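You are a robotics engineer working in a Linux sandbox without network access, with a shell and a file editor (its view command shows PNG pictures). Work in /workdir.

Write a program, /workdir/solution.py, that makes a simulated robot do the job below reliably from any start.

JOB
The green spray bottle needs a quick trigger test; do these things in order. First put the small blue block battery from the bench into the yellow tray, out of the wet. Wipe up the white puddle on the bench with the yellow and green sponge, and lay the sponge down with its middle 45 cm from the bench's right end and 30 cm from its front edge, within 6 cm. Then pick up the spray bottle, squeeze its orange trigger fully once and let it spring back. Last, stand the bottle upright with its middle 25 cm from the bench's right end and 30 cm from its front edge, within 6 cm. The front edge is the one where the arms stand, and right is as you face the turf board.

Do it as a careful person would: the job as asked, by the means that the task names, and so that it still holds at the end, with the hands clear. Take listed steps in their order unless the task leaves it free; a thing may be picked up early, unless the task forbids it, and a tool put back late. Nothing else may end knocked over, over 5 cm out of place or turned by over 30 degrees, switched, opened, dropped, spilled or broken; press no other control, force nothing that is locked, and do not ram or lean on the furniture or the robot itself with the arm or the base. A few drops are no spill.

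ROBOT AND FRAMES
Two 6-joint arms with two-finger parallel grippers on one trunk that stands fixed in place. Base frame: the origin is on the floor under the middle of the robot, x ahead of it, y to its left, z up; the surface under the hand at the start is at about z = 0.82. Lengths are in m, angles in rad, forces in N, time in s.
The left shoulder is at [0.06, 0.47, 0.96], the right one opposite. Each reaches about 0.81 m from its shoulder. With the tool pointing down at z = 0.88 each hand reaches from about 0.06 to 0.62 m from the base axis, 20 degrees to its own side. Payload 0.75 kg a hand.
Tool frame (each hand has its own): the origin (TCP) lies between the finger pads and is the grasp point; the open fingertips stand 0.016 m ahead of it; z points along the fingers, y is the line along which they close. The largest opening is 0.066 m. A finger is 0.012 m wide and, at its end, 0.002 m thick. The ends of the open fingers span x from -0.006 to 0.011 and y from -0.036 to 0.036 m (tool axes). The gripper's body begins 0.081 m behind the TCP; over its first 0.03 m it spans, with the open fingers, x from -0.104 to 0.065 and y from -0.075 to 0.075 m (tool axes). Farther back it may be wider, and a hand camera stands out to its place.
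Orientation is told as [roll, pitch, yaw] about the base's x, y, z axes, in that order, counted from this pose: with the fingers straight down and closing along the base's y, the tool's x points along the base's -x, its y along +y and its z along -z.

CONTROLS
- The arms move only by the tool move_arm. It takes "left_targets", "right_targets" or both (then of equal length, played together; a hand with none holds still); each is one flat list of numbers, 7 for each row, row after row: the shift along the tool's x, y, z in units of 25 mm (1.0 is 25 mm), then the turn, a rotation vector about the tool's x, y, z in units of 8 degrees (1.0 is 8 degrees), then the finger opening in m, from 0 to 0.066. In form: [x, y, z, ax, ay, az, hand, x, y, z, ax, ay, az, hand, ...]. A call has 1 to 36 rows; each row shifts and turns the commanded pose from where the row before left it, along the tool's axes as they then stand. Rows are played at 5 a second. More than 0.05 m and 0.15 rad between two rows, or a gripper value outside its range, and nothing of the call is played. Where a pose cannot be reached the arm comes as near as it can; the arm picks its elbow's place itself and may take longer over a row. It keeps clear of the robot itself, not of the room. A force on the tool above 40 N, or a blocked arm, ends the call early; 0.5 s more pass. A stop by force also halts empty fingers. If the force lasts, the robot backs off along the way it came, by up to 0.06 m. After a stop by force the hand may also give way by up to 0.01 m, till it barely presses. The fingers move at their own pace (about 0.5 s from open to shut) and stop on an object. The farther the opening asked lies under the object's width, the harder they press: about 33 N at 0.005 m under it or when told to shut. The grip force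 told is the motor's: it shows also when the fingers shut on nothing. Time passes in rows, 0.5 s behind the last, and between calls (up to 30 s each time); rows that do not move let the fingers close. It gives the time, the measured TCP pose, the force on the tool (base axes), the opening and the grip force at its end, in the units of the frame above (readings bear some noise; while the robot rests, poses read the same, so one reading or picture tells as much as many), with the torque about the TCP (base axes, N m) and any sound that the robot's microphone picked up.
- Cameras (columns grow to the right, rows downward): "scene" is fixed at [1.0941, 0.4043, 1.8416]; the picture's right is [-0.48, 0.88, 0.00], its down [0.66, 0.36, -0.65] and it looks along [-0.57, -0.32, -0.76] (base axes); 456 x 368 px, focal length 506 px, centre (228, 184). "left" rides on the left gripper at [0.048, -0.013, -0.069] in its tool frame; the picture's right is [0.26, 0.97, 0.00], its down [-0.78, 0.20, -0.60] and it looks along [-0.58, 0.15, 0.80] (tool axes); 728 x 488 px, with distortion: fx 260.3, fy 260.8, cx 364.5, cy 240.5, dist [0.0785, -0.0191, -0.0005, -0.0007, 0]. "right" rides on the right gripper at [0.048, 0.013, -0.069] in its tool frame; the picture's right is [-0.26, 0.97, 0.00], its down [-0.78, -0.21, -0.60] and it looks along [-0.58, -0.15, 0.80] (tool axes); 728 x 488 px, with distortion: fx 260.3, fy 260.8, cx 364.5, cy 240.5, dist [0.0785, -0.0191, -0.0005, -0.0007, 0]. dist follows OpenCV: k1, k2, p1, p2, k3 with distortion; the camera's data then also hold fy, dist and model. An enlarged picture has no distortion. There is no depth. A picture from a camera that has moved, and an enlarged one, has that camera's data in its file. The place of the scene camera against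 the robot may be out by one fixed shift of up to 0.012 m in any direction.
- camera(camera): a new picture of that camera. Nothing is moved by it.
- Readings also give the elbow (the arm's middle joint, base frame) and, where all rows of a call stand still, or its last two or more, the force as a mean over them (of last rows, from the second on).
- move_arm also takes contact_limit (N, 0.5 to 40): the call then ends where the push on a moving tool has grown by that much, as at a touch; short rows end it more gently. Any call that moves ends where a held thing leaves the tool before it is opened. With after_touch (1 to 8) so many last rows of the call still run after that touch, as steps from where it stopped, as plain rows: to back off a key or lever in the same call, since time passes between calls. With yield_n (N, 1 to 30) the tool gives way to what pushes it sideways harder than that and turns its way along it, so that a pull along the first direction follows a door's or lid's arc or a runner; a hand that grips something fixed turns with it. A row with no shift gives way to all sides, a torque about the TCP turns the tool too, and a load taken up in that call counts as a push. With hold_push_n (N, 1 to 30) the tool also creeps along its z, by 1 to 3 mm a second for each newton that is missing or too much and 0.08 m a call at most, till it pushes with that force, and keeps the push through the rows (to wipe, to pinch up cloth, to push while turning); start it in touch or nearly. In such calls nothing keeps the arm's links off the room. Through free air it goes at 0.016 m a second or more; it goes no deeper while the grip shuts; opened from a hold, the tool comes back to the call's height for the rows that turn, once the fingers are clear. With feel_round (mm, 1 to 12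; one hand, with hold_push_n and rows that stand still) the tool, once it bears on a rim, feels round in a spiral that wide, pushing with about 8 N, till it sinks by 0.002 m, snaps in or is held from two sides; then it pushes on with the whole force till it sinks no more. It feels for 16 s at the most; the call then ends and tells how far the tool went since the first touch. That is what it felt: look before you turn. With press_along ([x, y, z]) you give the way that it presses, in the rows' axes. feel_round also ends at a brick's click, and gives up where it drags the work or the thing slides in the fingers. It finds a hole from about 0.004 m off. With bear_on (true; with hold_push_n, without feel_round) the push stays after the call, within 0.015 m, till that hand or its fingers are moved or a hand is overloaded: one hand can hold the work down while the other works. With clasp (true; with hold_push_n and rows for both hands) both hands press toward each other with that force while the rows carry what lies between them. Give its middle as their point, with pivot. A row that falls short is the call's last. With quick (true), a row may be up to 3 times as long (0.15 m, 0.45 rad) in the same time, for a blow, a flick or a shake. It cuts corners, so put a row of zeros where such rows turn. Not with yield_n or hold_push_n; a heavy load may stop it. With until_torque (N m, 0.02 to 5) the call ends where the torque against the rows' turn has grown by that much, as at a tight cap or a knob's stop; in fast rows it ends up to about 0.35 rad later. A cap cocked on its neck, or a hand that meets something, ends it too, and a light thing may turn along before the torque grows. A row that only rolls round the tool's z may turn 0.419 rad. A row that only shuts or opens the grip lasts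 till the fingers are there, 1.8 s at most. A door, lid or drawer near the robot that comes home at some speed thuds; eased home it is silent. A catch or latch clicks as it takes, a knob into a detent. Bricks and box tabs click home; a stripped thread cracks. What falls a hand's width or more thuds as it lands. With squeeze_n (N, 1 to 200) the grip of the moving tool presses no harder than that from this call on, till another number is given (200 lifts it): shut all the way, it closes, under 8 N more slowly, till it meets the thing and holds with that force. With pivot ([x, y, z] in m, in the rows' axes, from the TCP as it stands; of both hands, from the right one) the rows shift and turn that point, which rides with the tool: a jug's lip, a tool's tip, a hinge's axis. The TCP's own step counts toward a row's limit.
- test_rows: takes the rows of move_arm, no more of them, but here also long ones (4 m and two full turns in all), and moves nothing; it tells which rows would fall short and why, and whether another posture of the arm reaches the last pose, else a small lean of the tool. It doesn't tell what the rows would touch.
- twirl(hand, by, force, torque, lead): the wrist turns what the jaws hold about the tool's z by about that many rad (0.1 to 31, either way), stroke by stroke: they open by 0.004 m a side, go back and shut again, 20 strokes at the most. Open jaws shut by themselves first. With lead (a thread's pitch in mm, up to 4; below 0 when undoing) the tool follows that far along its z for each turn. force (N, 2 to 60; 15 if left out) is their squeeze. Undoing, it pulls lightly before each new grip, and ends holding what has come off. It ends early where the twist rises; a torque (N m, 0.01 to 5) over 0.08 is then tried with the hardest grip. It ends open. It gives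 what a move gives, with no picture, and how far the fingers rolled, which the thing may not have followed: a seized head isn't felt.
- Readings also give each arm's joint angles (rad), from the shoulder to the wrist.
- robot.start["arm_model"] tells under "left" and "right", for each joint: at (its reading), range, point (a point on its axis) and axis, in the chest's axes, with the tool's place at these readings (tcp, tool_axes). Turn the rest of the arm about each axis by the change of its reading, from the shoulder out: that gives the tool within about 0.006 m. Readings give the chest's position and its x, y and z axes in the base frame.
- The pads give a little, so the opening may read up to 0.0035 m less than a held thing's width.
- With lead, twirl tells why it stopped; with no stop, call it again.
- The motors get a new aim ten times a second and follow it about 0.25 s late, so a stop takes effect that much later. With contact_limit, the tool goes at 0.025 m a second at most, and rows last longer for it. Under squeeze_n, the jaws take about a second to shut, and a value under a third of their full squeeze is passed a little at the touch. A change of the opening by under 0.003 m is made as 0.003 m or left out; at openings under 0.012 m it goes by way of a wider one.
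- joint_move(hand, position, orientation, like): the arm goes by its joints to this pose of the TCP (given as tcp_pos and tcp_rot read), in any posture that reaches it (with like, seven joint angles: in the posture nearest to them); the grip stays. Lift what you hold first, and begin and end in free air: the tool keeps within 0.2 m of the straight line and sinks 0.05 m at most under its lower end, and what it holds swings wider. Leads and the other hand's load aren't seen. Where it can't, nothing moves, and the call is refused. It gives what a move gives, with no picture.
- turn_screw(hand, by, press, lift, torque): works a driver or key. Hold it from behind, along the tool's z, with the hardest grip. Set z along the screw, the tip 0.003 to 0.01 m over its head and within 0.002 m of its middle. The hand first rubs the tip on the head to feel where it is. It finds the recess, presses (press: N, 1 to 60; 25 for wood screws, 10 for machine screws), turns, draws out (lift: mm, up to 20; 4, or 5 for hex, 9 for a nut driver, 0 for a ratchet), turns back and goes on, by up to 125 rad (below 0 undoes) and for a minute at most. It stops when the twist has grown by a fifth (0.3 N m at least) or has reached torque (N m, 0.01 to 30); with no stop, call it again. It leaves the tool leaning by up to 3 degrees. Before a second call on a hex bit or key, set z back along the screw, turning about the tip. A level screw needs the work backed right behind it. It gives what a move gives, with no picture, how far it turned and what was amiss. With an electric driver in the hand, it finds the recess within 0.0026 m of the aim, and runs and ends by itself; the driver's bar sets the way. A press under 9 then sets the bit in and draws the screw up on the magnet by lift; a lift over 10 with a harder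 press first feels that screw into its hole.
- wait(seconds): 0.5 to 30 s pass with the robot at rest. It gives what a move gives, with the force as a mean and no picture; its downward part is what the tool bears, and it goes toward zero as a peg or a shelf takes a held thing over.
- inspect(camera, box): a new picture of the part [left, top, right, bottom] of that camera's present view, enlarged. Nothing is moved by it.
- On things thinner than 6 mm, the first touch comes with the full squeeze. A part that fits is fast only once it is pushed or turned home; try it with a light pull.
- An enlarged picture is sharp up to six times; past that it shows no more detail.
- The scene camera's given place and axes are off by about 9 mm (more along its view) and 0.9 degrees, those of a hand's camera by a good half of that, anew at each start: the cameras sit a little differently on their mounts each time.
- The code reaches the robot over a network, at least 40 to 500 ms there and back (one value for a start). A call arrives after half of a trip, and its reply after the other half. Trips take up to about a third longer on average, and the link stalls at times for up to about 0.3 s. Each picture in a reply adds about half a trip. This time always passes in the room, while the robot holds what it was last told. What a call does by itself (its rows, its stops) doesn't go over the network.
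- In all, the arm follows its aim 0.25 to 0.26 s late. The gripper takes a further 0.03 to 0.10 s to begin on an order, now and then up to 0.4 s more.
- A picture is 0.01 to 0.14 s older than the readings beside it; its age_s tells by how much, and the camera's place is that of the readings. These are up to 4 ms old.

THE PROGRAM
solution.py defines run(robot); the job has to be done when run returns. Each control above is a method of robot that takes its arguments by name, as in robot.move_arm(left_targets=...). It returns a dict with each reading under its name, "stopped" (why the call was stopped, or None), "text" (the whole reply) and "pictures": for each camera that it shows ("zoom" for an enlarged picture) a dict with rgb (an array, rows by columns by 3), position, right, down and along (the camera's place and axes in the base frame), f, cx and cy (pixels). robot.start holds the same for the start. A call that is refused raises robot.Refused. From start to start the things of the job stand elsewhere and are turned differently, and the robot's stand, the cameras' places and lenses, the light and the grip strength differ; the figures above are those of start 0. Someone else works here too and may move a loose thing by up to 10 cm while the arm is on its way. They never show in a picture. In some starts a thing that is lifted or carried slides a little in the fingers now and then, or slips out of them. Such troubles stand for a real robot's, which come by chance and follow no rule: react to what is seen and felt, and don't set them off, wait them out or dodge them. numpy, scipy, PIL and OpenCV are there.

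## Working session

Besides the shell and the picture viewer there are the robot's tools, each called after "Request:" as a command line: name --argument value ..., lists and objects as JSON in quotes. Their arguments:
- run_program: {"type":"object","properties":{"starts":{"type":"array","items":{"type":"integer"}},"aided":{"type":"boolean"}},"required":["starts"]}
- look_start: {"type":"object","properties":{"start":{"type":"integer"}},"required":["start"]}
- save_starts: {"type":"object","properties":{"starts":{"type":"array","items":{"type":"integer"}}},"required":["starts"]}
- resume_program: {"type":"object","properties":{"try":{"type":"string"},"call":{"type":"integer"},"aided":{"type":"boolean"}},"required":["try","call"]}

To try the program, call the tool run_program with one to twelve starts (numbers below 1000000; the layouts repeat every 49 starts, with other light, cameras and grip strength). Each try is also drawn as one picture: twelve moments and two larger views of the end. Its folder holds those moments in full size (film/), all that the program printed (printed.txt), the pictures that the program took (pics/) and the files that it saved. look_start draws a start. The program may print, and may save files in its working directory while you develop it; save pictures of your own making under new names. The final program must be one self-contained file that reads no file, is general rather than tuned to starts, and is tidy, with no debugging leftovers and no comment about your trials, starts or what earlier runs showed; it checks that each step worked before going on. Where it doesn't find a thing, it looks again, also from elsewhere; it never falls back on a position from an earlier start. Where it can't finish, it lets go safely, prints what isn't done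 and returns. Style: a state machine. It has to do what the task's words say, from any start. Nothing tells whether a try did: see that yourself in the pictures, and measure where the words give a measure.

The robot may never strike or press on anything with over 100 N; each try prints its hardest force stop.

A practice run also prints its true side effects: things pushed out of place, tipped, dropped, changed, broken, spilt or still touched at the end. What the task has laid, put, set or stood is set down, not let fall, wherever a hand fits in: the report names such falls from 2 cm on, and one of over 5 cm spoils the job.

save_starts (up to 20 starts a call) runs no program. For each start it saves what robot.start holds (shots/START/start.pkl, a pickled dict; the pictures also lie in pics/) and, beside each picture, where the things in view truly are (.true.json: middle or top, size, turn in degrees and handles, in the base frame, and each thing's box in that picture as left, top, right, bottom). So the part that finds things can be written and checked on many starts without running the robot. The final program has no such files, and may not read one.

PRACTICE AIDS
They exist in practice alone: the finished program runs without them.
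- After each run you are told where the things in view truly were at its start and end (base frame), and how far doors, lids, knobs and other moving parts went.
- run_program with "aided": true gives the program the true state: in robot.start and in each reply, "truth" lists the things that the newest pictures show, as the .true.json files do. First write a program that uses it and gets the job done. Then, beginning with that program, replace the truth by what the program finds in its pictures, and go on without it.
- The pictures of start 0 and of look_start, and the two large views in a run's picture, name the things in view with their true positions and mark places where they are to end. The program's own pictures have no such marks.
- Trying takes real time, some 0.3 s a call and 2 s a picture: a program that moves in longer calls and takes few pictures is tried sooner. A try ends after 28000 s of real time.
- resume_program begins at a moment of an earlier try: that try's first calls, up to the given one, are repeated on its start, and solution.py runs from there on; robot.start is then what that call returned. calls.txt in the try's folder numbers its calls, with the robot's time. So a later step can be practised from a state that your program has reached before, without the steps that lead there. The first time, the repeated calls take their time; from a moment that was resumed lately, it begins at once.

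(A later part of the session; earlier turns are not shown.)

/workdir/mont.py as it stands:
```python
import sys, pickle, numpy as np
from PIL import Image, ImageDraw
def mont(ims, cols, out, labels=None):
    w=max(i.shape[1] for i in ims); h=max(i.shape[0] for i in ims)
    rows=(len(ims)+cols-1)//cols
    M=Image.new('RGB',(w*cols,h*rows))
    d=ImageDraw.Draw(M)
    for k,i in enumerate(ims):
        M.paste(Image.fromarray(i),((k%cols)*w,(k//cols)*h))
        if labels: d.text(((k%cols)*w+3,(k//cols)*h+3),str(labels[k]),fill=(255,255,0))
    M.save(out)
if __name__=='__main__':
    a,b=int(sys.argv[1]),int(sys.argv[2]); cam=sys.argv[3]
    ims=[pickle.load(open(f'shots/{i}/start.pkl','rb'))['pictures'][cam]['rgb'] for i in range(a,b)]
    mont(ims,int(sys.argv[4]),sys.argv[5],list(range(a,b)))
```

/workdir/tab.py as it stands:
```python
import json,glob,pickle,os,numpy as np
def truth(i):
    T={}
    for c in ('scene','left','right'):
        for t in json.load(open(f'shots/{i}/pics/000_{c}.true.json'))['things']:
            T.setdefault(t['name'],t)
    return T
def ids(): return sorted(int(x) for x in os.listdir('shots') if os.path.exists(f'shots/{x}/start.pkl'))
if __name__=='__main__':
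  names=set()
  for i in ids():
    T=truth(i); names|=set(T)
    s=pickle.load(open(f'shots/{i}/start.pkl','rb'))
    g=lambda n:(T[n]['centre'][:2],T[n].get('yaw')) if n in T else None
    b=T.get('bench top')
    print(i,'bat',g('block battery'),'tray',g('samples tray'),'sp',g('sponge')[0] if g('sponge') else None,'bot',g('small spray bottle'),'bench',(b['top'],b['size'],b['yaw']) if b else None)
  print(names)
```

```bash
cd /workdir; cat > t1.py <<'E'
from tab import *
for i in ids():
    T=truth(i)
    s=pickle.load(open(f'shots/{i}/start.pkl','rb'))
    b=T['small spray bottle']; t=T.get('small spray bottle trigger')
    sc=s['pictures']['scene']
    if t:
        a=np.radians(b['yaw']); u=np.array([np.cos(a),np.sin(a)]); v=np.array([-u[1],u[0]])
        r=lambda p:(round(float((np.array(p[:2])-b['centre'][:2])@u),3),round(float((np.array(p[:2])-b['centre'][:2])@v),3),p[2])
        tt=(r(t['centre']),r(t['handles'][0]),r(t['pivot']),t['shut_open'])
    else: tt=None
    print(i,b['size'],b['yaw'],tt,'cam',sc['position'].round(2),round(sc['f']),s['left_tcp_pos'],s['right_tcp_pos'])
E
python3 t1.py; python3 -c "
from tab import *
import pprint
seen=set()
for i in ids():
    for n,t in truth(i).items():
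        if n not in seen:
            seen.add(n); print(i,{k:v for k,v in t.items() if k!='box'})
"
```

```text
0 [0.099, 0.052, 0.225] 166.0 ((-0.031, 0.001, 1.0), (-0.038, -0.0, 0.995), (-0.027, 0.001, 1.023), [0.0, 20.0]) cam [1.09 0.4  1.84] 506 [0.3146, 0.1623, 1.046] [0.2766, -0.0872, 1.0711]
1 [0.099, 0.052, 0.225] 43.0 ((-0.031, 0.0, 1.0), (-0.038, 0.001, 0.995), (-0.027, 0.0, 1.023), [0.0, 20.0]) cam [0.39 0.9  1.68] 506 [0.325, 0.7217, 1.0946] [0.3148, -0.1621, 1.0691]
2 [0.099, 0.052, 0.225] 10.0 None cam [0.08 1.28 2.06] 506 [0.3666, 0.202, 1.046] [0.3379, -0.1062, 1.0458]
3 [0.099, 0.052, 0.225] -94.0 ((-0.031, -0.0, 1.0), (-0.038, -0.001, 0.995), (-0.027, -0.001, 1.023), [0.0, 20.0]) cam [0.87 0.63 1.6 ] 385 [0.3479, 0.2336, 1.0868] [0.2787, -0.081, 1.1202]
4 [0.099, 0.052, 0.225] -173.0 ((-0.031, -0.0, 1.0), (-0.038, -0.0, 0.995), (-0.027, 0.0, 1.023), [0.0, 20.0]) cam [0.75 0.37 1.63] 386 [0.3316, 0.1248, 1.0458] [0.2623, -0.1236, 1.0867]
5 [0.099, 0.052, 0.225] -15.0 ((-0.031, -0.0, 1.0), (-0.037, 0.0, 0.995), (-0.027, 0.0, 1.023), [0.0, 20.0]) cam [0.76 0.63 1.91] 506 [0.3313, 0.1256, 1.0458] [0.3983, -0.1278, 1.0451]
6 [0.099, 0.052, 0.225] 2.0 ((-0.031, 0.0, 1.0), (-0.037, -0.001, 0.995), (-0.026, -0.0, 1.023), [0.0, 20.0]) cam [0.77 0.6  1.55] 412 [0.3273, 0.1334, 1.0454] [0.3318, -0.1229, 1.046]
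7 [0.099, 0.052, 0.225] 67.0 ((-0.03, 0.0, 1.0), (-0.037, 0.001, 0.995), (-0.026, 0.001, 1.023), [0.0, 20.0]) cam [ 0.87 -0.77  1.67] 506 [0.3225, 0.1474, 1.0463] [0.2692, -0.1087, 1.0877]
8 [0.099, 0.052, 0.225] 159.0 ((-0.03, 0.0, 1.0), (-0.038, 0.001, 0.995), (-0.027, 0.0, 1.023), [0.0, 20.0]) cam [0.96 0.81 1.58] 506 [0.3309, 0.1252, 1.0456] [0.3129, -0.1667, 1.079]
9 [0.099, 0.052, 0.225] 98.0 ((-0.031, -0.001, 1.0), (-0.038, -0.001, 0.995), (-0.027, -0.0, 1.023), [0.0, 20.0]) cam [0.89 0.06 1.62] 466 [0.3415, 0.2427, 1.0975] [0.3963, -0.1343, 1.0445]
10 [0.099, 0.052, 0.225] 0.0 ((-0.031, 0.0, 1.0), (-0.038, 0.0, 0.995), (-0.027, 0.0, 1.023), [0.0, 20.0]) cam [1.01 0.7  1.8 ] 506 [0.3217, 0.1478, 1.0459] [0.3131, -0.166, 1.0465]
11 [0.099, 0.052, 0.225] 93.0 ((-0.031, -0.0, 1.0), (-0.038, -0.001, 0.995), (-0.027, -0.001, 1.023), [0.0, 20.0]) cam [ 0.87 -0.36  1.42] 445 [0.3083, 0.1745, 1.1198] [0.3448, -0.078, 1.0446]
12 [0.099, 0.052, 0.225] -69.0 ((-0.031, 0.0, 1.0), (-0.037, 0.0, 0.995), (-0.027, -0.0, 1.023), [0.0, 20.0]) cam [-0.52  0.76  1.56] 506 [0.3623, 0.2094, 1.0457] [0.272, -0.1002, 1.0865]
13 [0.099, 0.052, 0.225] -48.0 ((-0.03, 0.001, 1.0), (-0.038, 0.0, 0.995), (-0.026, 0.001, 1.023), [0.0, 20.0]) cam [0.95 0.37 1.92] 506 [0.278, 0.0842, 1.0872] [0.3006, -0.1877, 1.0472]
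14 [0.099, 0.052, 0.225] -3.0 ((-0.031, 0.0, 1.0), (-0.038, 0.001, 0.995), (-0.027, 0.001, 1.023), [0.0, 20.0]) cam [0.91 0.82 1.72] 506 [0.3376, 0.1069, 1.0447] [0.3479, -0.2326, 1.0746]
15 [0.099, 0.052, 0.225] -54.0 ((-0.031, 0.0, 1.0), (-0.037, -0.0, 0.995), (-0.026, -0.001, 1.023), [0.0, 20.0]) cam [0.54 0.47 1.63] 369 [0.2671, 0.1146, 1.097] [0.3201, -0.15, 1.0465]
16 [0.099, 0.052, 0.225] -83.0 ((-0.031, -0.0, 1.0), (-0.038, -0.0, 0.995), (-0.027, 0.0, 1.023), [0.0, 20.0]) cam [0.96 0.13 1.78] 363 [0.3265, 0.7191, 1.0778] [0.271, -0.1028, 1.0792]
17 [0.099, 0.052, 0.225] -6.0 ((-0.031, -0.0, 1.0), (-0.038, 0.0, 0.995), (-0.027, 0.0, 1.023), [0.0, 20.0]) cam [0.7  0.64 1.41] 410 [0.284, 0.0586, 1.0445] [0.3118, -0.1679, 1.0885]
18 [0.099, 0.052, 0.225] -107.0 ((-0.031, -0.0, 1.0), (-0.038, -0.0, 0.995), (-0.027, 0.0, 1.023), [0.0, 20.0]) cam [0.9  0.36 1.51] 408 [0.3298, 0.1302, 1.0459] [0.3235, -0.144, 1.0463]
19 [0.099, 0.052, 0.225] -53.0 ((-0.03, 0.0, 1.0), (-0.038, -0.0, 0.995), (-0.026, -0.0, 1.023), [0.0, 20.0]) cam [1.14 0.65 1.69] 506 [0.3143, 0.1626, 1.0754] [0.3401, -0.0965, 1.0454]
20 [0.099, 0.052, 0.225] 81.0 ((-0.031, 0.0, 1.0), (-0.038, 0.001, 0.995), (-0.027, 0.001, 1.023), [0.0, 20.0]) cam [ 0.72 -0.86  1.68] 506 [0.3662, 0.6657, 1.0339] [0.2874, -0.2069, 1.1498]
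21 [0.099, 0.052, 0.225] 172.0 ((-0.031, 0.001, 1.0), (-0.038, 0.001, 0.995), (-0.027, 0.0, 1.023), [0.0, 20.0]) cam [0.85 0.7  1.52] 408 [0.384, 0.2385, 1.0464] [0.2787, -0.0808, 1.0774]
22 [0.099, 0.052, 0.225] 7.0 ((-0.031, -0.0, 1.0), (-0.038, -0.0, 0.995), (-0.027, 0.0, 1.023), [0.0, 20.0]) cam [0.89 0.28 1.53] 395 [0.3337, 0.1197, 1.0461] [0.3652, -0.2047, 1.0468]
23 [0.099, 0.052, 0.225] 85.0 ((-0.03, -0.001, 1.0), (-0.037, -0.0, 0.995), (-0.026, -0.0, 1.023), [0.0, 20.0]) cam [ 0.67 -0.45  1.51] 490 [0.3299, 0.2578, 1.0465] [0.2855, -0.0525, 1.083]
24 [0.099, 0.052, 0.225] 130.0 ((-0.03, -0.001, 1.0), (-0.038, -0.001, 0.995), (-0.027, -0.001, 1.023), [0.0, 20.0]) cam [0.91 0.49 1.44] 431 [0.3415, 0.0962, 1.045] [0.2596, -0.1298, 1.1103]
25 [0.099, 0.052, 0.225] -55.0 ((-0.031, -0.0, 1.0), (-0.038, -0.0, 0.995), (-0.027, 0.0, 1.023), [0.0, 20.0]) cam [0.87 0.08 1.61] 401 [0.3124, 0.1665, 1.0465] [0.3822, -0.1699, 1.0458]
26 [0.099, 0.052, 0.225] 30.0 ((-0.031, 0.001, 1.0), (-0.038, 0.0, 0.995), (-0.026, 0.0, 1.023), [0.0, 20.0]) cam [-0.19  0.8   2.06] 506 [0.3197, 0.7263, 1.0761] [0.3389, -0.103, 1.0448]
27 [0.099, 0.052, 0.225] -29.0 ((-0.031, 0.0, 1.0), (-0.038, -0.0, 0.995), (-0.027, -0.0, 1.023), [0.0, 20.0]) cam [0.9  0.4  1.48] 475 [0.3163, 0.1594, 1.0458] [0.2704, -0.1053, 1.1006]
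28 [0.099, 0.052, 0.225] 5.0 ((-0.031, 0.002, 1.0), (-0.037, 0.001, 0.995), (-0.027, 0.001, 1.023), [0.0, 20.0]) cam [ 0.63 -0.36  1.58] 459 [0.1872, 0.4702, 0.9127] [0.3193, -0.1447, 1.0636]
29 [0.099, 0.052, 0.225] 76.0 ((-0.031, -0.0, 1.0), (-0.038, -0.0, 0.995), (-0.027, -0.0, 1.023), [0.0, 20.0]) cam [ 0.82 -0.32  1.49] 422 [0.2705, 0.105, 1.0782] [0.2674, -0.1123, 1.0776]
31 [0.099, 0.052, 0.225] 96.0 ((-0.03, 0.0, 1.0), (-0.037, -0.0, 0.995), (-0.026, -0.0, 1.023), [0.0, 20.0]) cam [0.91 0.14 1.55] 386 [0.282, 0.0685, 1.0457] [0.2921, -0.2007, 1.102]
32 [0.099, 0.052, 0.225] 67.0 ((-0.03, 0.0, 1.0), (-0.037, 0.001, 0.995), (-0.026, 0.001, 1.023), [0.0, 20.0]) cam [ 0.86 -0.39  1.48] 443 [0.3326, 0.1216, 1.0458] [0.3111, -0.1703, 1.1157]
33 [0.099, 0.052, 0.225] -137.0 ((-0.031, 0.0, 1.0), (-0.038, 0.001, 0.995), (-0.027, 0.0, 1.023), [0.0, 20.0]) cam [0.61 0.55 1.62] 362 [0.3362, 0.1117, 1.0452] [0.2631, -0.1223, 1.1011]
34 [0.099, 0.052, 0.225] 113.0 ((-0.03, -0.0, 1.0), (-0.037, -0.001, 0.995), (-0.026, -0.001, 1.023), [0.0, 20.0]) cam [1.2  0.25 1.8 ] 506 [0.3657, 0.2034, 1.0466] [0.2835, -0.057, 1.0454]
35 [0.099, 0.052, 0.225] -99.0 ((-0.031, 0.0, 1.0), (-0.037, 0.0, 0.995), (-0.027, -0.0, 1.023), [0.0, 20.0]) cam [0.9  0.52 1.44] 423 [0.3309, 0.1262, 1.0448] [0.291, -0.2018, 1.1333]
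36 [0.099, 0.052, 0.225] -53.0 ((-0.03, 0.0, 1.0), (-0.038, -0.0, 0.995), (-0.026, -0.0, 1.023), [0.0, 20.0]) cam [0.89 0.29 1.95] 506 [0.3255, 0.1399, 1.0467] [0.307, -0.1776, 1.0828]
37 [0.099, 0.052, 0.225] -149.0 ((-0.031, 0.0, 1.0), (-0.039, -0.0, 0.995), (-0.027, -0.0, 1.023), [0.0, 20.0]) cam [0.39 0.91 2.28] 506 [0.2859, 0.0505, 1.0757] [0.3491, -0.2307, 1.0679]
38 [0.099, 0.052, 0.225] 40.0 ((-0.03, 0.0, 1.0), (-0.037, -0.0, 0.995), (-0.026, -0.0, 1.023), [0.0, 20.0]) cam [ 1.36 -0.69  2.09] 506 [0.3372, 0.7073, 1.0698] [0.3084, -0.1749, 1.0881]
39 [0.099, 0.052, 0.225] 49.0 ((-0.03, 0.0, 1.0), (-0.037, -0.0, 0.995), (-0.026, -0.0, 1.023), [0.0, 20.0]) cam [ 1.1  -0.46  1.75] 506 [0.305, 0.1807, 1.0741] [0.3419, -0.0912, 1.0446]
40 [0.099, 0.052, 0.225] 160.0 ((-0.031, -0.001, 1.0), (-0.037, 0.0, 0.995), (-0.027, -0.0, 1.023), [0.0, 20.0]) cam [-0.07  0.87  1.68] 412 [0.29, 0.7537, 1.0827] [0.4055, -0.1038, 1.0446]
41 [0.099, 0.052, 0.225] -81.0 ((-0.031, -0.0, 1.0), (-0.037, -0.0, 0.995), (-0.027, 0.0, 1.023), [0.0, 20.0]) cam [1.04 0.02 1.52] 490 [0.2718, 0.1031, 1.077] [0.3314, -0.1247, 1.0455]
42 [0.099, 0.052, 0.225] 87.0 ((-0.031, 0.0, 1.0), (-0.038, 0.0, 0.995), (-0.027, 0.001, 1.023), [0.0, 20.0]) cam [ 0.88 -0.76  1.55] 506 [0.2836, 0.061, 1.0454] [0.3167, -0.1586, 1.0469]
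43 [0.099, 0.052, 0.225] -28.0 ((-0.03, -0.0, 1.0), (-0.037, -0.0, 0.995), (-0.026, -0.0, 1.023), [0.0, 20.0]) cam [0.97 0.28 1.5 ] 441 [0.3268, 0.1373, 1.0461] [0.3246, -0.1421, 1.0463]
44 [0.099, 0.052, 0.225] -18.0 None cam [1.14 1.13 1.86] 506 [0.3636, 0.207, 1.0457] [0.3267, -0.137, 1.0465]
45 [0.099, 0.052, 0.225] 40.0 ((-0.03, 0.0, 1.0), (-0.037, -0.0, 0.995), (-0.026, -0.0, 1.023), [0.0, 20.0]) cam [ 0.77 -0.39  1.46] 431 [0.2698, 0.1067, 1.0982] [0.2796, -0.0779, 1.1043]
46 [0.099, 0.052, 0.225] 32.0 ((-0.031, 0.0, 1.0), (-0.038, -0.0, 0.995), (-0.027, 0.0, 1.023), [0.0, 20.0]) cam [ 0.85 -0.56  1.82] 506 [0.4419, 0.3349, 1.046] [0.2781, -0.0802, 1.081]
47 [0.099, 0.052, 0.225] -69.0 ((-0.031, 0.0, 1.0), (-0.037, 0.0, 0.995), (-0.027, 0.001, 1.023), [0.0, 20.0]) cam [0.98 0.83 1.56] 506 [0.3139, 0.1653, 1.0734] [0.3373, -0.1075, 1.0453]
48 [0.099, 0.052, 0.225] 82.0 ((-0.031, -0.0, 1.0), (-0.038, -0.0, 0.995), (-0.027, 0.0, 1.023), [0.0, 20.0]) cam [ 0.89 -0.25  1.49] 424 [0.3798, 0.2618, 1.0462] [0.2828, -0.0632, 1.0453]
50 [0.099, 0.052, 0.225] 43.0 ((-0.031, 0.0, 1.0), (-0.038, 0.001, 0.995), (-0.027, 0.0, 1.023), [0.0, 20.0]) cam [0.66 0.96 1.53] 506 [0.3248, 0.7217, 1.0878] [0.2636, -0.1207, 1.0753]
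51 [0.099, 0.052, 0.225] 10.0 ((-0.031, 0.0, 1.0), (-0.037, 0.001, 0.995), (-0.027, 0.001, 1.023), [0.0, 20.0]) cam [0.19 0.99 1.64] 506 [0.3143, 0.7305, 1.0341] [0.3816, -0.1714, 1.0463]
79 [0.099, 0.052, 0.225] -150.0 ((-0.031, 0.001, 1.0), (-0.038, 0.0, 0.995), (-0.026, 0.0, 1.023), [0.0, 20.0]) cam [ 0.75 -0.54  1.42] 433 [0.2825, 0.0663, 1.0451] [0.3209, -0.1503, 1.0463]
0 {'name': 'block battery', 'centre': [0.632, 0.061, 0.828], 'size': [0.026, 0.048, 0.017], 'yaw': -97.0, 'tilt': 0, 'foot_top_z': [0.82, 0.837]}
0 {'name': 'samples tray', 'centre': [0.559, 0.257, 0.84], 'size': [0.15, 0.12, 0.04], 'yaw': 73.0, 'tilt': 0, 'foot_top_z': [0.82, 0.86]}
0 {'name': 'sponge', 'centre': [0.423, 0.25, 0.836], 'corners': [[0.461, 0.212, 0.823], [0.444, 0.3, 0.823], [0.385, 0.288, 0.837], [0.402, 0.2, 0.849]], 'top_z': 0.852}
0 {'name': 'bench top', 'top': [0.615, 0.37, 0.82], 'size': [1.48, 0.25], 'yaw': -90.0}
0 {'name': 'small spray bottle trigger', 'centre': [0.407, -0.121, 1.0], 'handles': [[0.414, -0.122, 0.995]], 'moves': 'turns', 'axis': [0.25, 0.97, 0.0], 'pivot': [0.403, -0.12, 1.023], 'now': -0.0, 'shut_open': [0.0, 20.0]}
0 {'name': 'small spray bottle', 'centre': [0.377, -0.113, 0.932], 'size': [0.099, 0.052, 0.225], 'yaw': 166.0, 'tilt': 0, 'foot_top_z': [0.82, 1.045]}
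0 {'name': 'barbed joiner', 'centre': [0.52, 0.238, 0.831], 'size': [0.056, 0.016, 0.016], 'yaw': 81.0, 'tilt': 0, 'foot_top_z': [0.823, 0.839]}
0 {'name': 'barbed elbow', 'centre': [0.57, 0.214, 0.831], 'size': [0.04, 0.04, 0.016], 'yaw': 73.0, 'tilt': 0, 'foot_top_z': [0.823, 0.839]}
0 {'name': 'barbed end stop', 'centre': [0.543, 0.303, 0.831], 'size': [0.05, 0.026, 0.016], 'yaw': 63.0, 'tilt': 0, 'foot_top_z': [0.823, 0.839]}
0 {'name': 'barbed tee', 'centre': [0.589, 0.277, 0.831], 'size': [0.064, 0.04, 0.016], 'yaw': 73.0, 'tilt': 0, 'foot_top_z': [0.823, 0.839]}
0 {'name': 'pipe offcut', 'centre': [0.412, 0.45, 0.828], 'size': [0.075, 0.016, 0.016], 'yaw': -90.0, 'tilt': 0, 'foot_top_z': [0.82, 0.836]}
1 {'name': 'measuring jug', 'centre': [0.36, 0.685, 0.892], 'size': [0.173, 0.12, 0.145], 'yaw': -90.0, 'tilt': 0, 'foot_top_z': [0.82, 0.965], 'handles': [[0.36, 0.605, 0.9]]}
1 {'name': 'insulating tape', 'centre': [0.545, 0.685, 0.829], 'size': [0.062, 0.062, 0.019], 'yaw': -90.0, 'tilt': 0, 'foot_top_z': [0.82, 0.839]}
1 {'name': 'cross screwdriver', 'centre': [0.545, 0.87, 0.835], 'size': [0.204, 0.034, 0.031], 'yaw': -86.0, 'tilt': 0, 'foot_top_z': [0.82, 0.851], 'handles': [[0.541, 0.926, 0.835]]}
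1 {'name': 'filter head', 'centre': [0.7, -0.13, 0.917], 'size': [0.092, 0.06, 0.03], 'yaw': -90.0, 'tilt': 0, 'foot_top_z': [0.902, 0.932]}
1 {'name': 'station module', 'centre': [0.656, 0.73, 0.837], 'size': [0.022, 0.044, 0.036], 'yaw': -93.0, 'tilt': 10, 'foot_top_z': [0.816, 0.858]}
1 {'name': 'sprinkler cap with the brown nozzle', 'centre': [0.705, -0.035, 0.946], 'size': [0.045, 0.045, 0.012], 'yaw': -90.0, 'tilt': 0, 'foot_top_z': [0.94, 0.952]}
1 {'name': 'filter bowl', 'centre': [0.7, -0.13, 0.861], 'size': [0.052, 0.052, 0.082], 'yaw': -90.0, 'tilt': 0, 'foot_top_z': [0.82, 0.902]}
2 {'name': 'catch cup', 'centre': [0.72, 0.14, 0.868], 'size': [0.08, 0.078, 0.095], 'yaw': -90.0, 'tilt': 0, 'foot_top_z': [0.82, 0.915]}
2 {'name': 'sprinkler riser with the brown nozzle', 'centre': [0.73, -0.035, 0.9], 'handles': [[0.73, -0.035, 0.956]], 'moves': 'slides', 'axis': [0.0, 0.0, 1.0], 'now': -0.0, 'shut_open': [0.0, 0.08]}
2 {'name': 'sprinkler cap with the green nozzle', 'centre': [0.735, 0.035, 0.911], 'size': [0.045, 0.045, 0.012], 'yaw': -90.0, 'tilt': 0, 'foot_top_z': [0.905, 0.917]}
3 {'name': 'sprinkler riser with the green nozzle', 'centre': [0.722, 0.135, 0.882], 'handles': [[0.722, 0.135, 0.921]], 'moves': 'slides', 'axis': [0.0, 0.0, 1.0], 'now': -0.0, 'shut_open': [0.0, 0.045]}
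5 {'name': 'tall pop-up sprinkler', 'centre': [0.674, -0.035, 0.88], 'size': [0.035, 0.037, 0.12], 'yaw': -90.0, 'tilt': 0, 'foot_top_z': [0.82, 0.94]}
20 {'name': 'flat screwdriver', 'centre': [0.615, 0.975, 0.835], 'size': [0.214, 0.034, 0.031], 'yaw': -6.0, 'tilt': 0, 'foot_top_z': [0.82, 0.851], 'handles': [[0.555, 0.981, 0.835]]}
40 {'name': 'short pop-up sprinkler', 'centre': [0.742, 0.085, 0.862], 'size': [0.035, 0.037, 0.085], 'yaw': -90.0, 'tilt': 0, 'foot_top_z': [0.82, 0.905]}
```

View /workdir/v/m1.png

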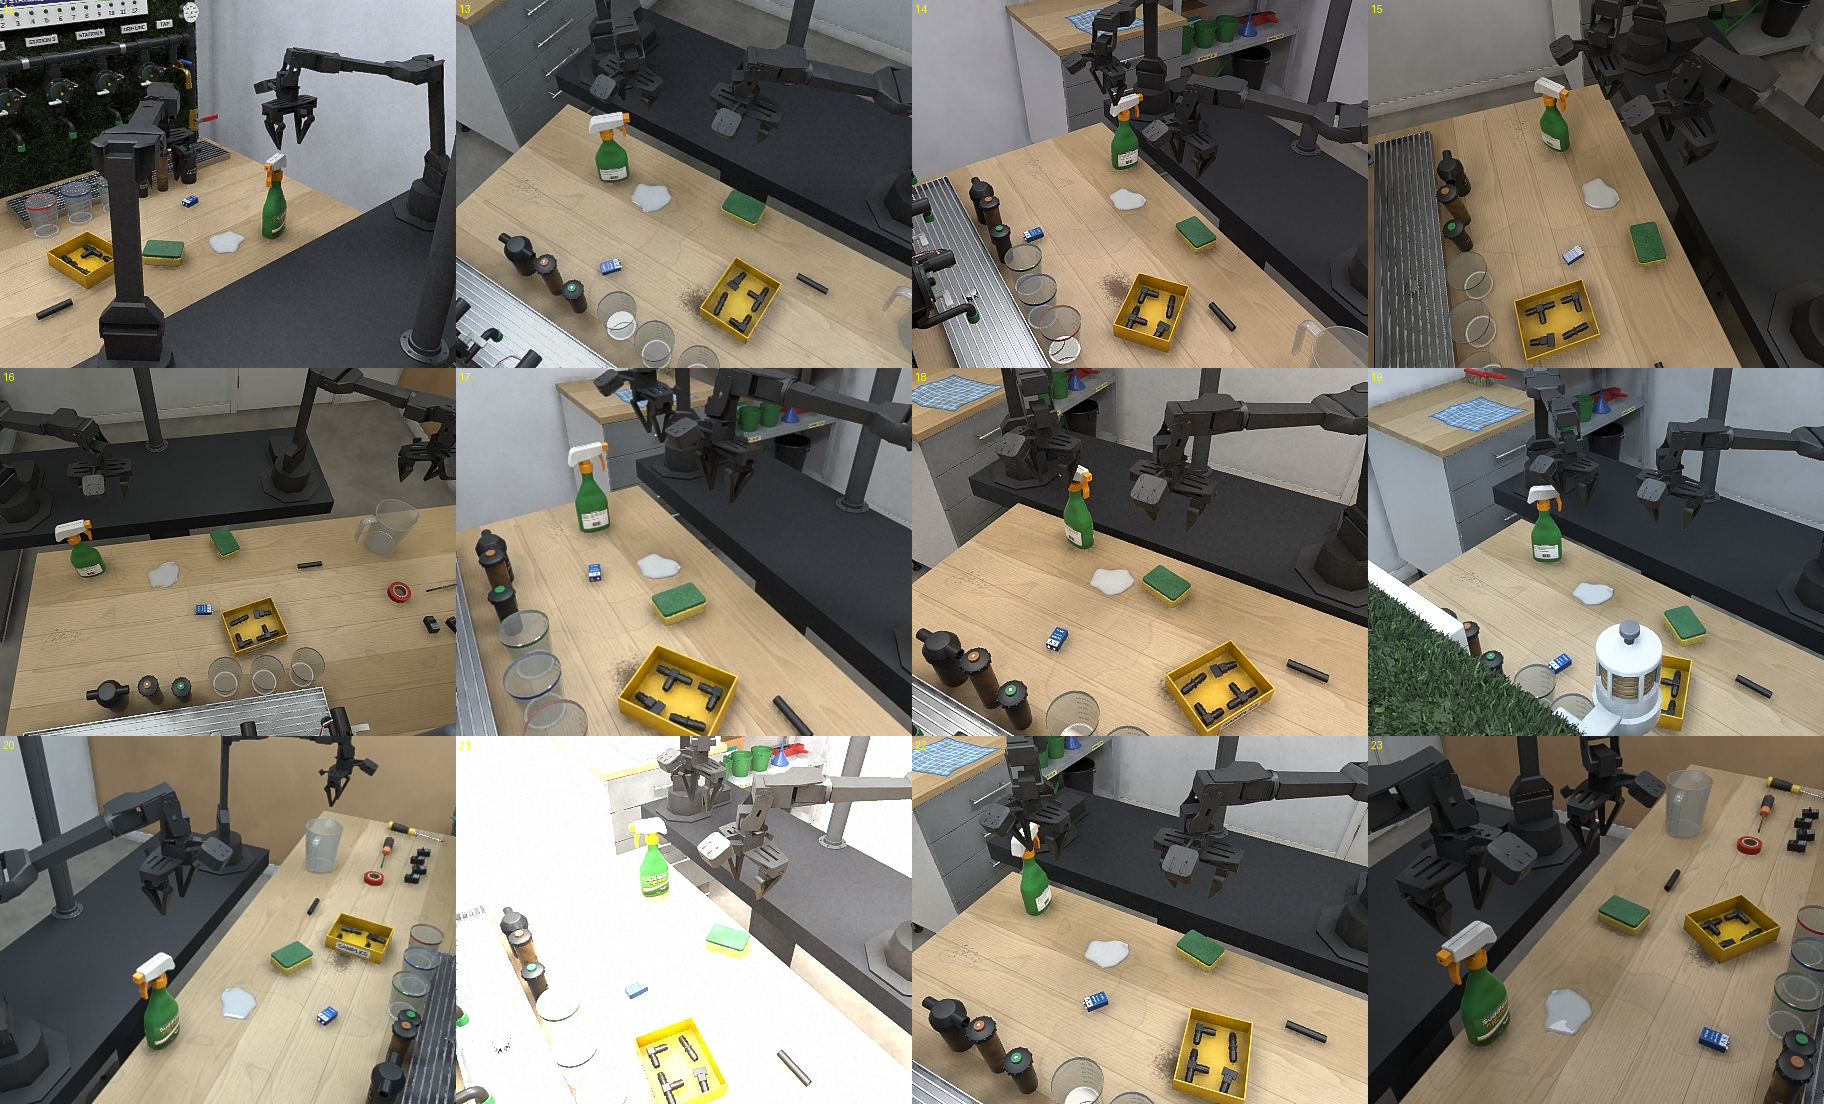

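```bash
cd /workdir; cat > m2.py <<'E'
from mont import *
from tab import ids
import cv2
I=[i for i in ids() if i>=24]
ims=[cv2.resize(pickle.load(open(f'shots/{i}/start.pkl','rb'))['pictures']['scene']['rgb'],None,fx=.66,fy=.66,interpolation=cv2.INTER_AREA) for i in I]
mont(ims,6,'v/m2.png',I)
I=[21,1,2,5,9,15,28,34]
ims=[];L=[]
for i in I:
  for c in ('left','right'):
    ims.append(cv2.resize(pickle.load(open(f'shots/{i}/start.pkl','rb'))['pictures'][c]['rgb'],None,fx=.6,fy=.6,interpolation=cv2.INTER_AREA));L.append(f'{i} {c}')
mont(ims,4,'v/m3.png',L)
E
python3 m2.py
```

```text
(no output)
```

View /workdir/v/m2.png

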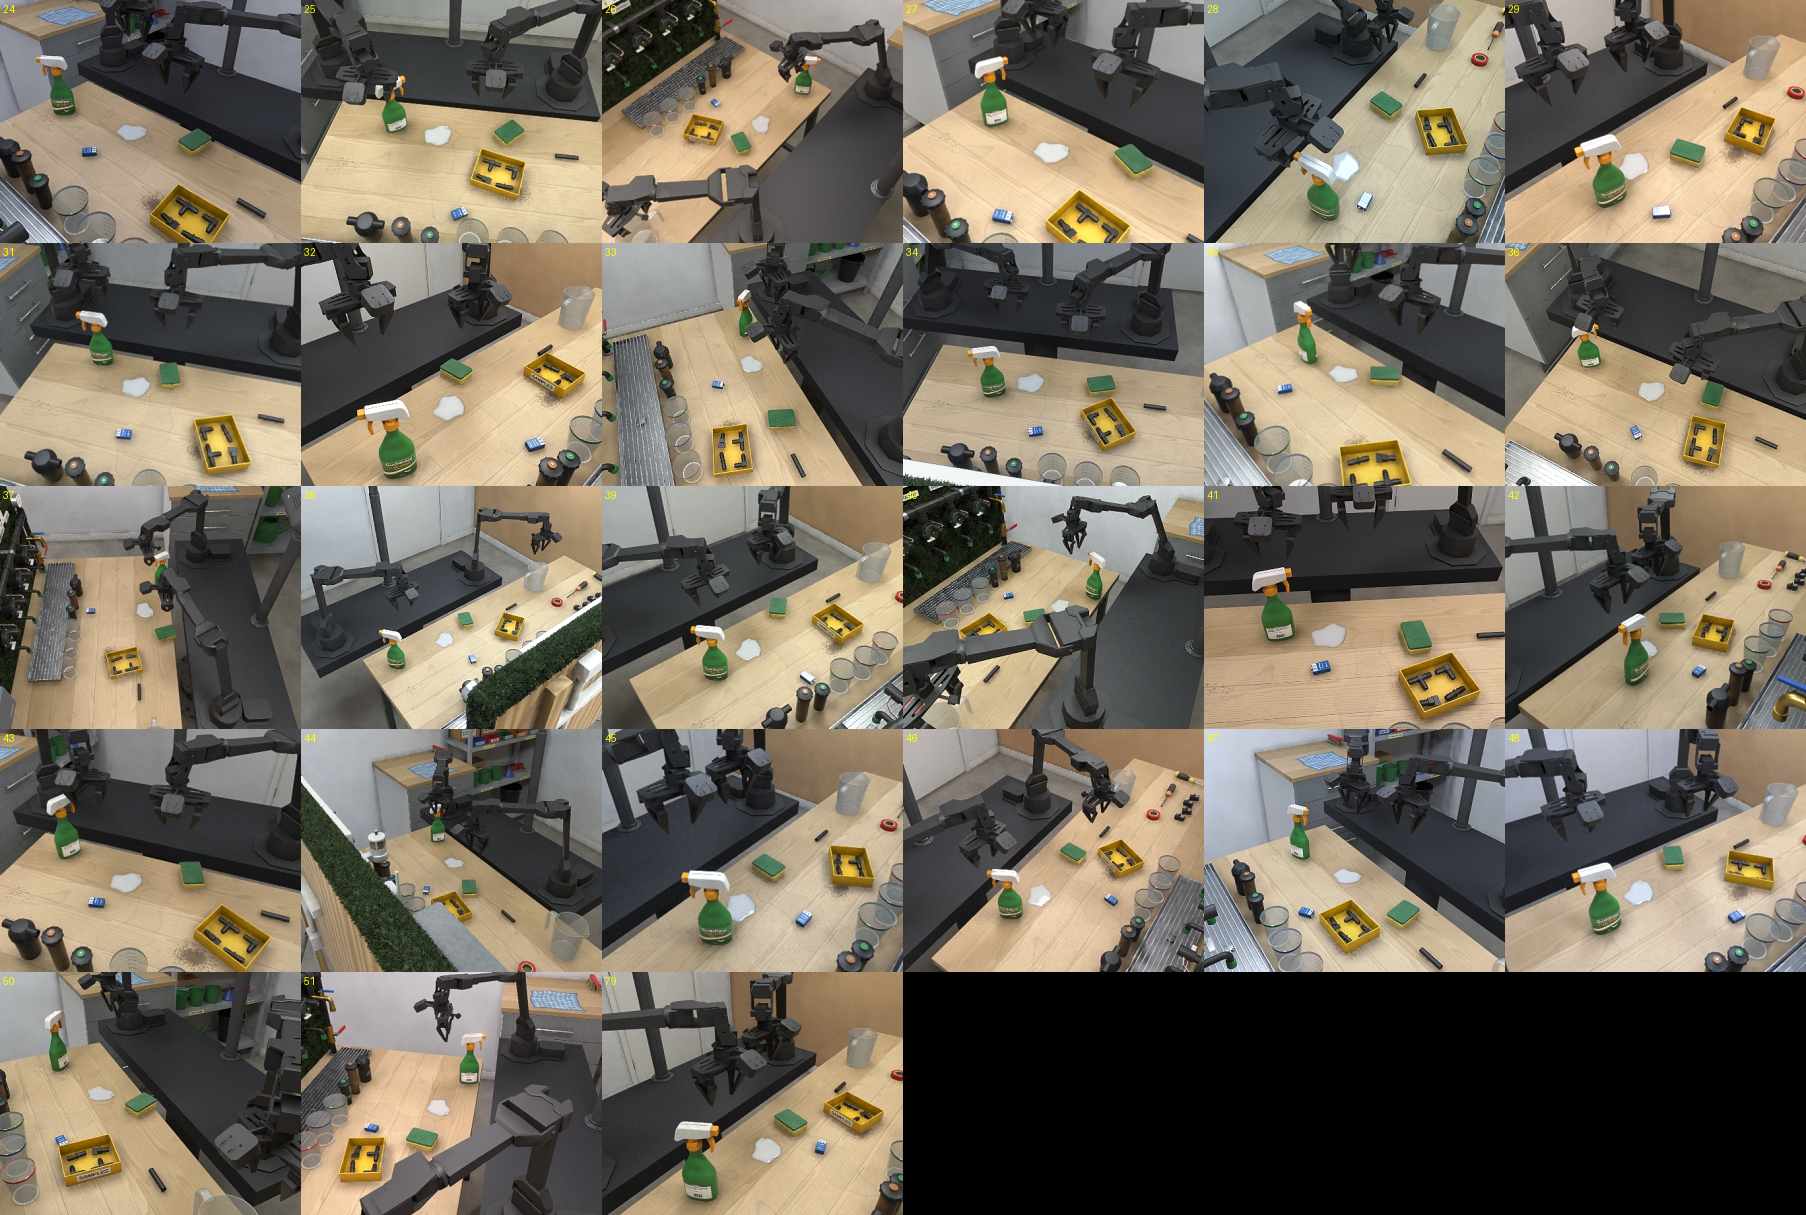

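View /workdir/v/m3.png

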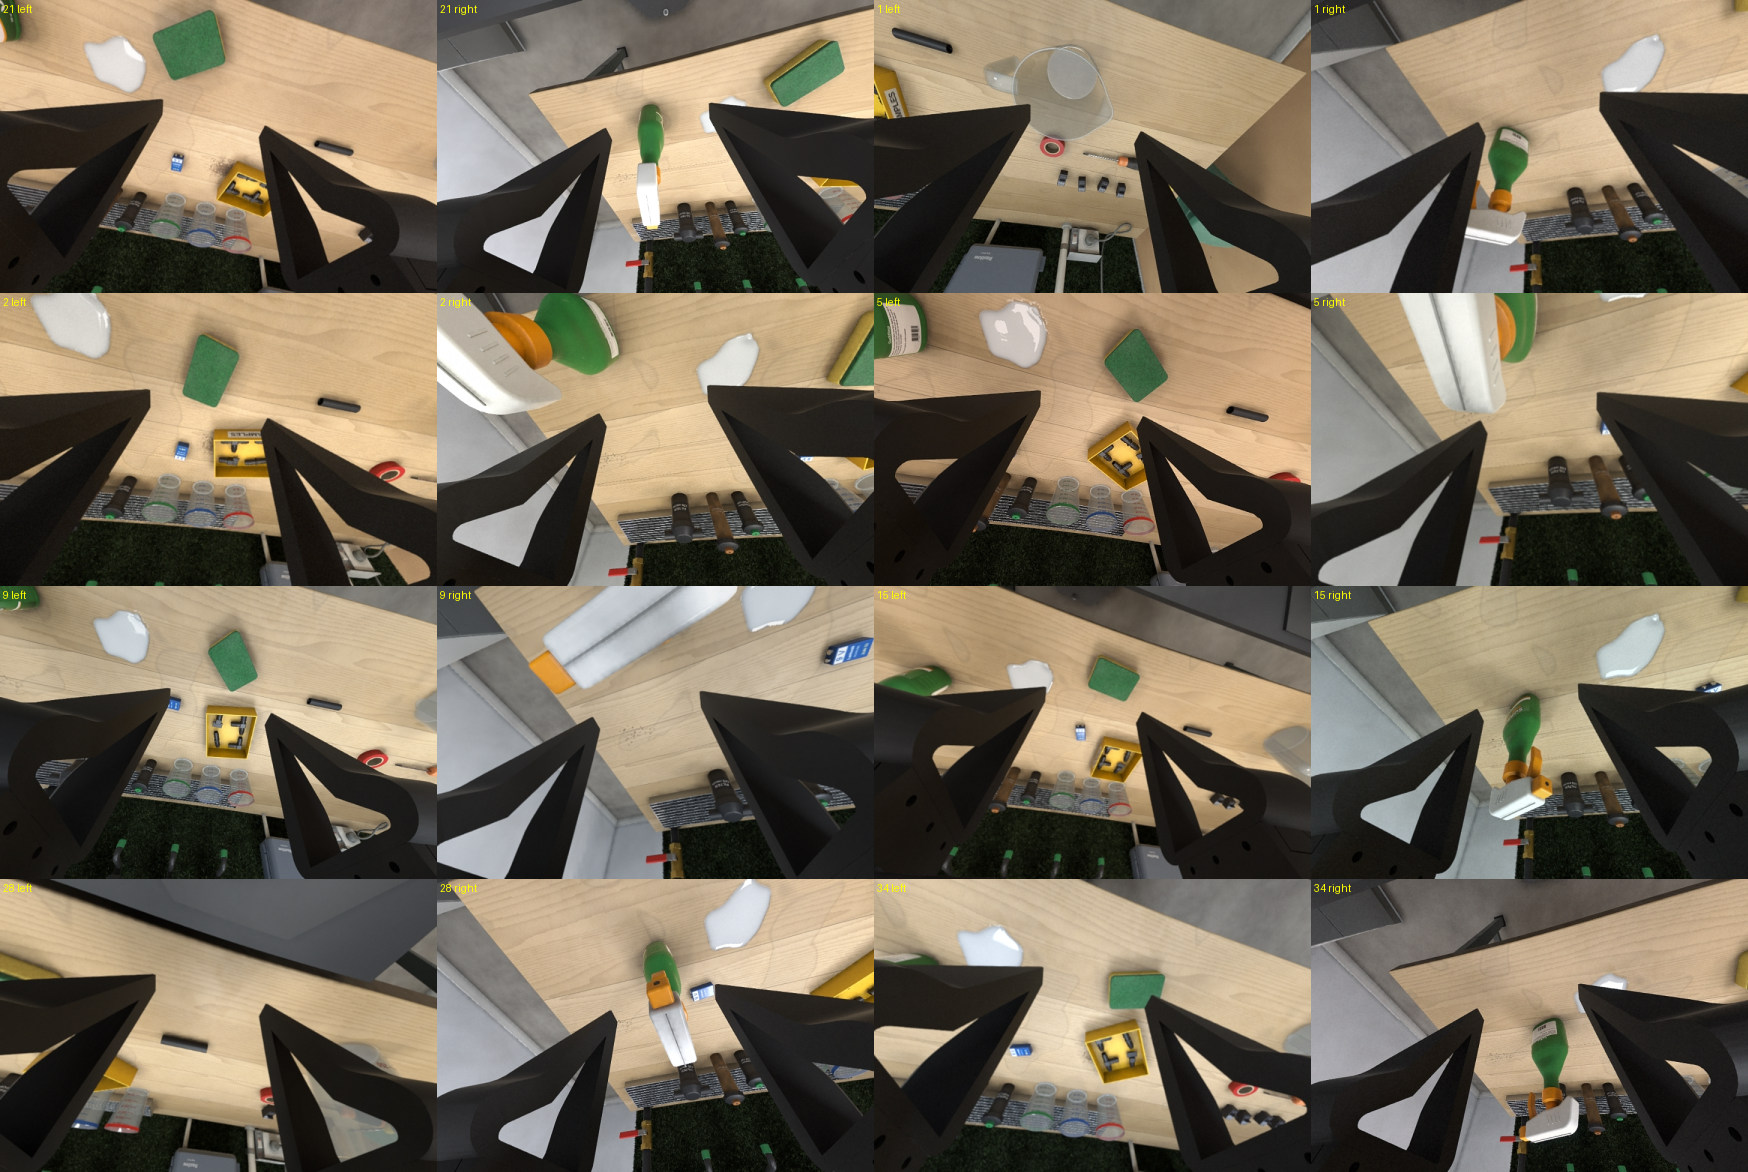

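```bash
cd /workdir; cat > solution.py <<'E'
import numpy as np, pickle
def proj(p,X):
    d=np.array(X)-p['position']; z=d@p['along']
    return p['cx']+p['f']*(d@p['right'])/z, p['cy']+p['f']*(d@p['down'])/z
def run(robot):
    s=robot.start
    print(s['truth'] if len(str(s['truth']))<100 else str(s['truth'])[:600])
    print([m for m in dir(robot) if not m.startswith('_')])
    T={t['name']:t for t in s['truth']} if isinstance(s['truth'],list) else None
    r=robot.move_arm(right_targets=[0,0,-1,0,0,0,0.066]*5)
    print(r['text']); print(r.keys(), r['pictures'].keys())
    p=s['pictures']['scene']
    out=[]
    for n,z,h in (('small spray bottle',0.93,65),('small spray bottle',1.0,32),('sponge',.83,32),('samples tray',.83,50)):
        c=list(T[n]['centre']); c[2]=z
        u,v=proj(p,c)
        r=robot.inspect(camera='scene',box=[int(max(0,u-h)),int(max(0,v-h)),int(min(456,u+h)),int(min(368,v+h))])
        out.append(r['pictures']['zoom'])
    print(r['text']); print({k:(v if k!='rgb' else v.shape) for k,v in out[-1].items()})
    pickle.dump((out,T),open('zooms.pkl','wb'))
E
```

```text
(no output)
```

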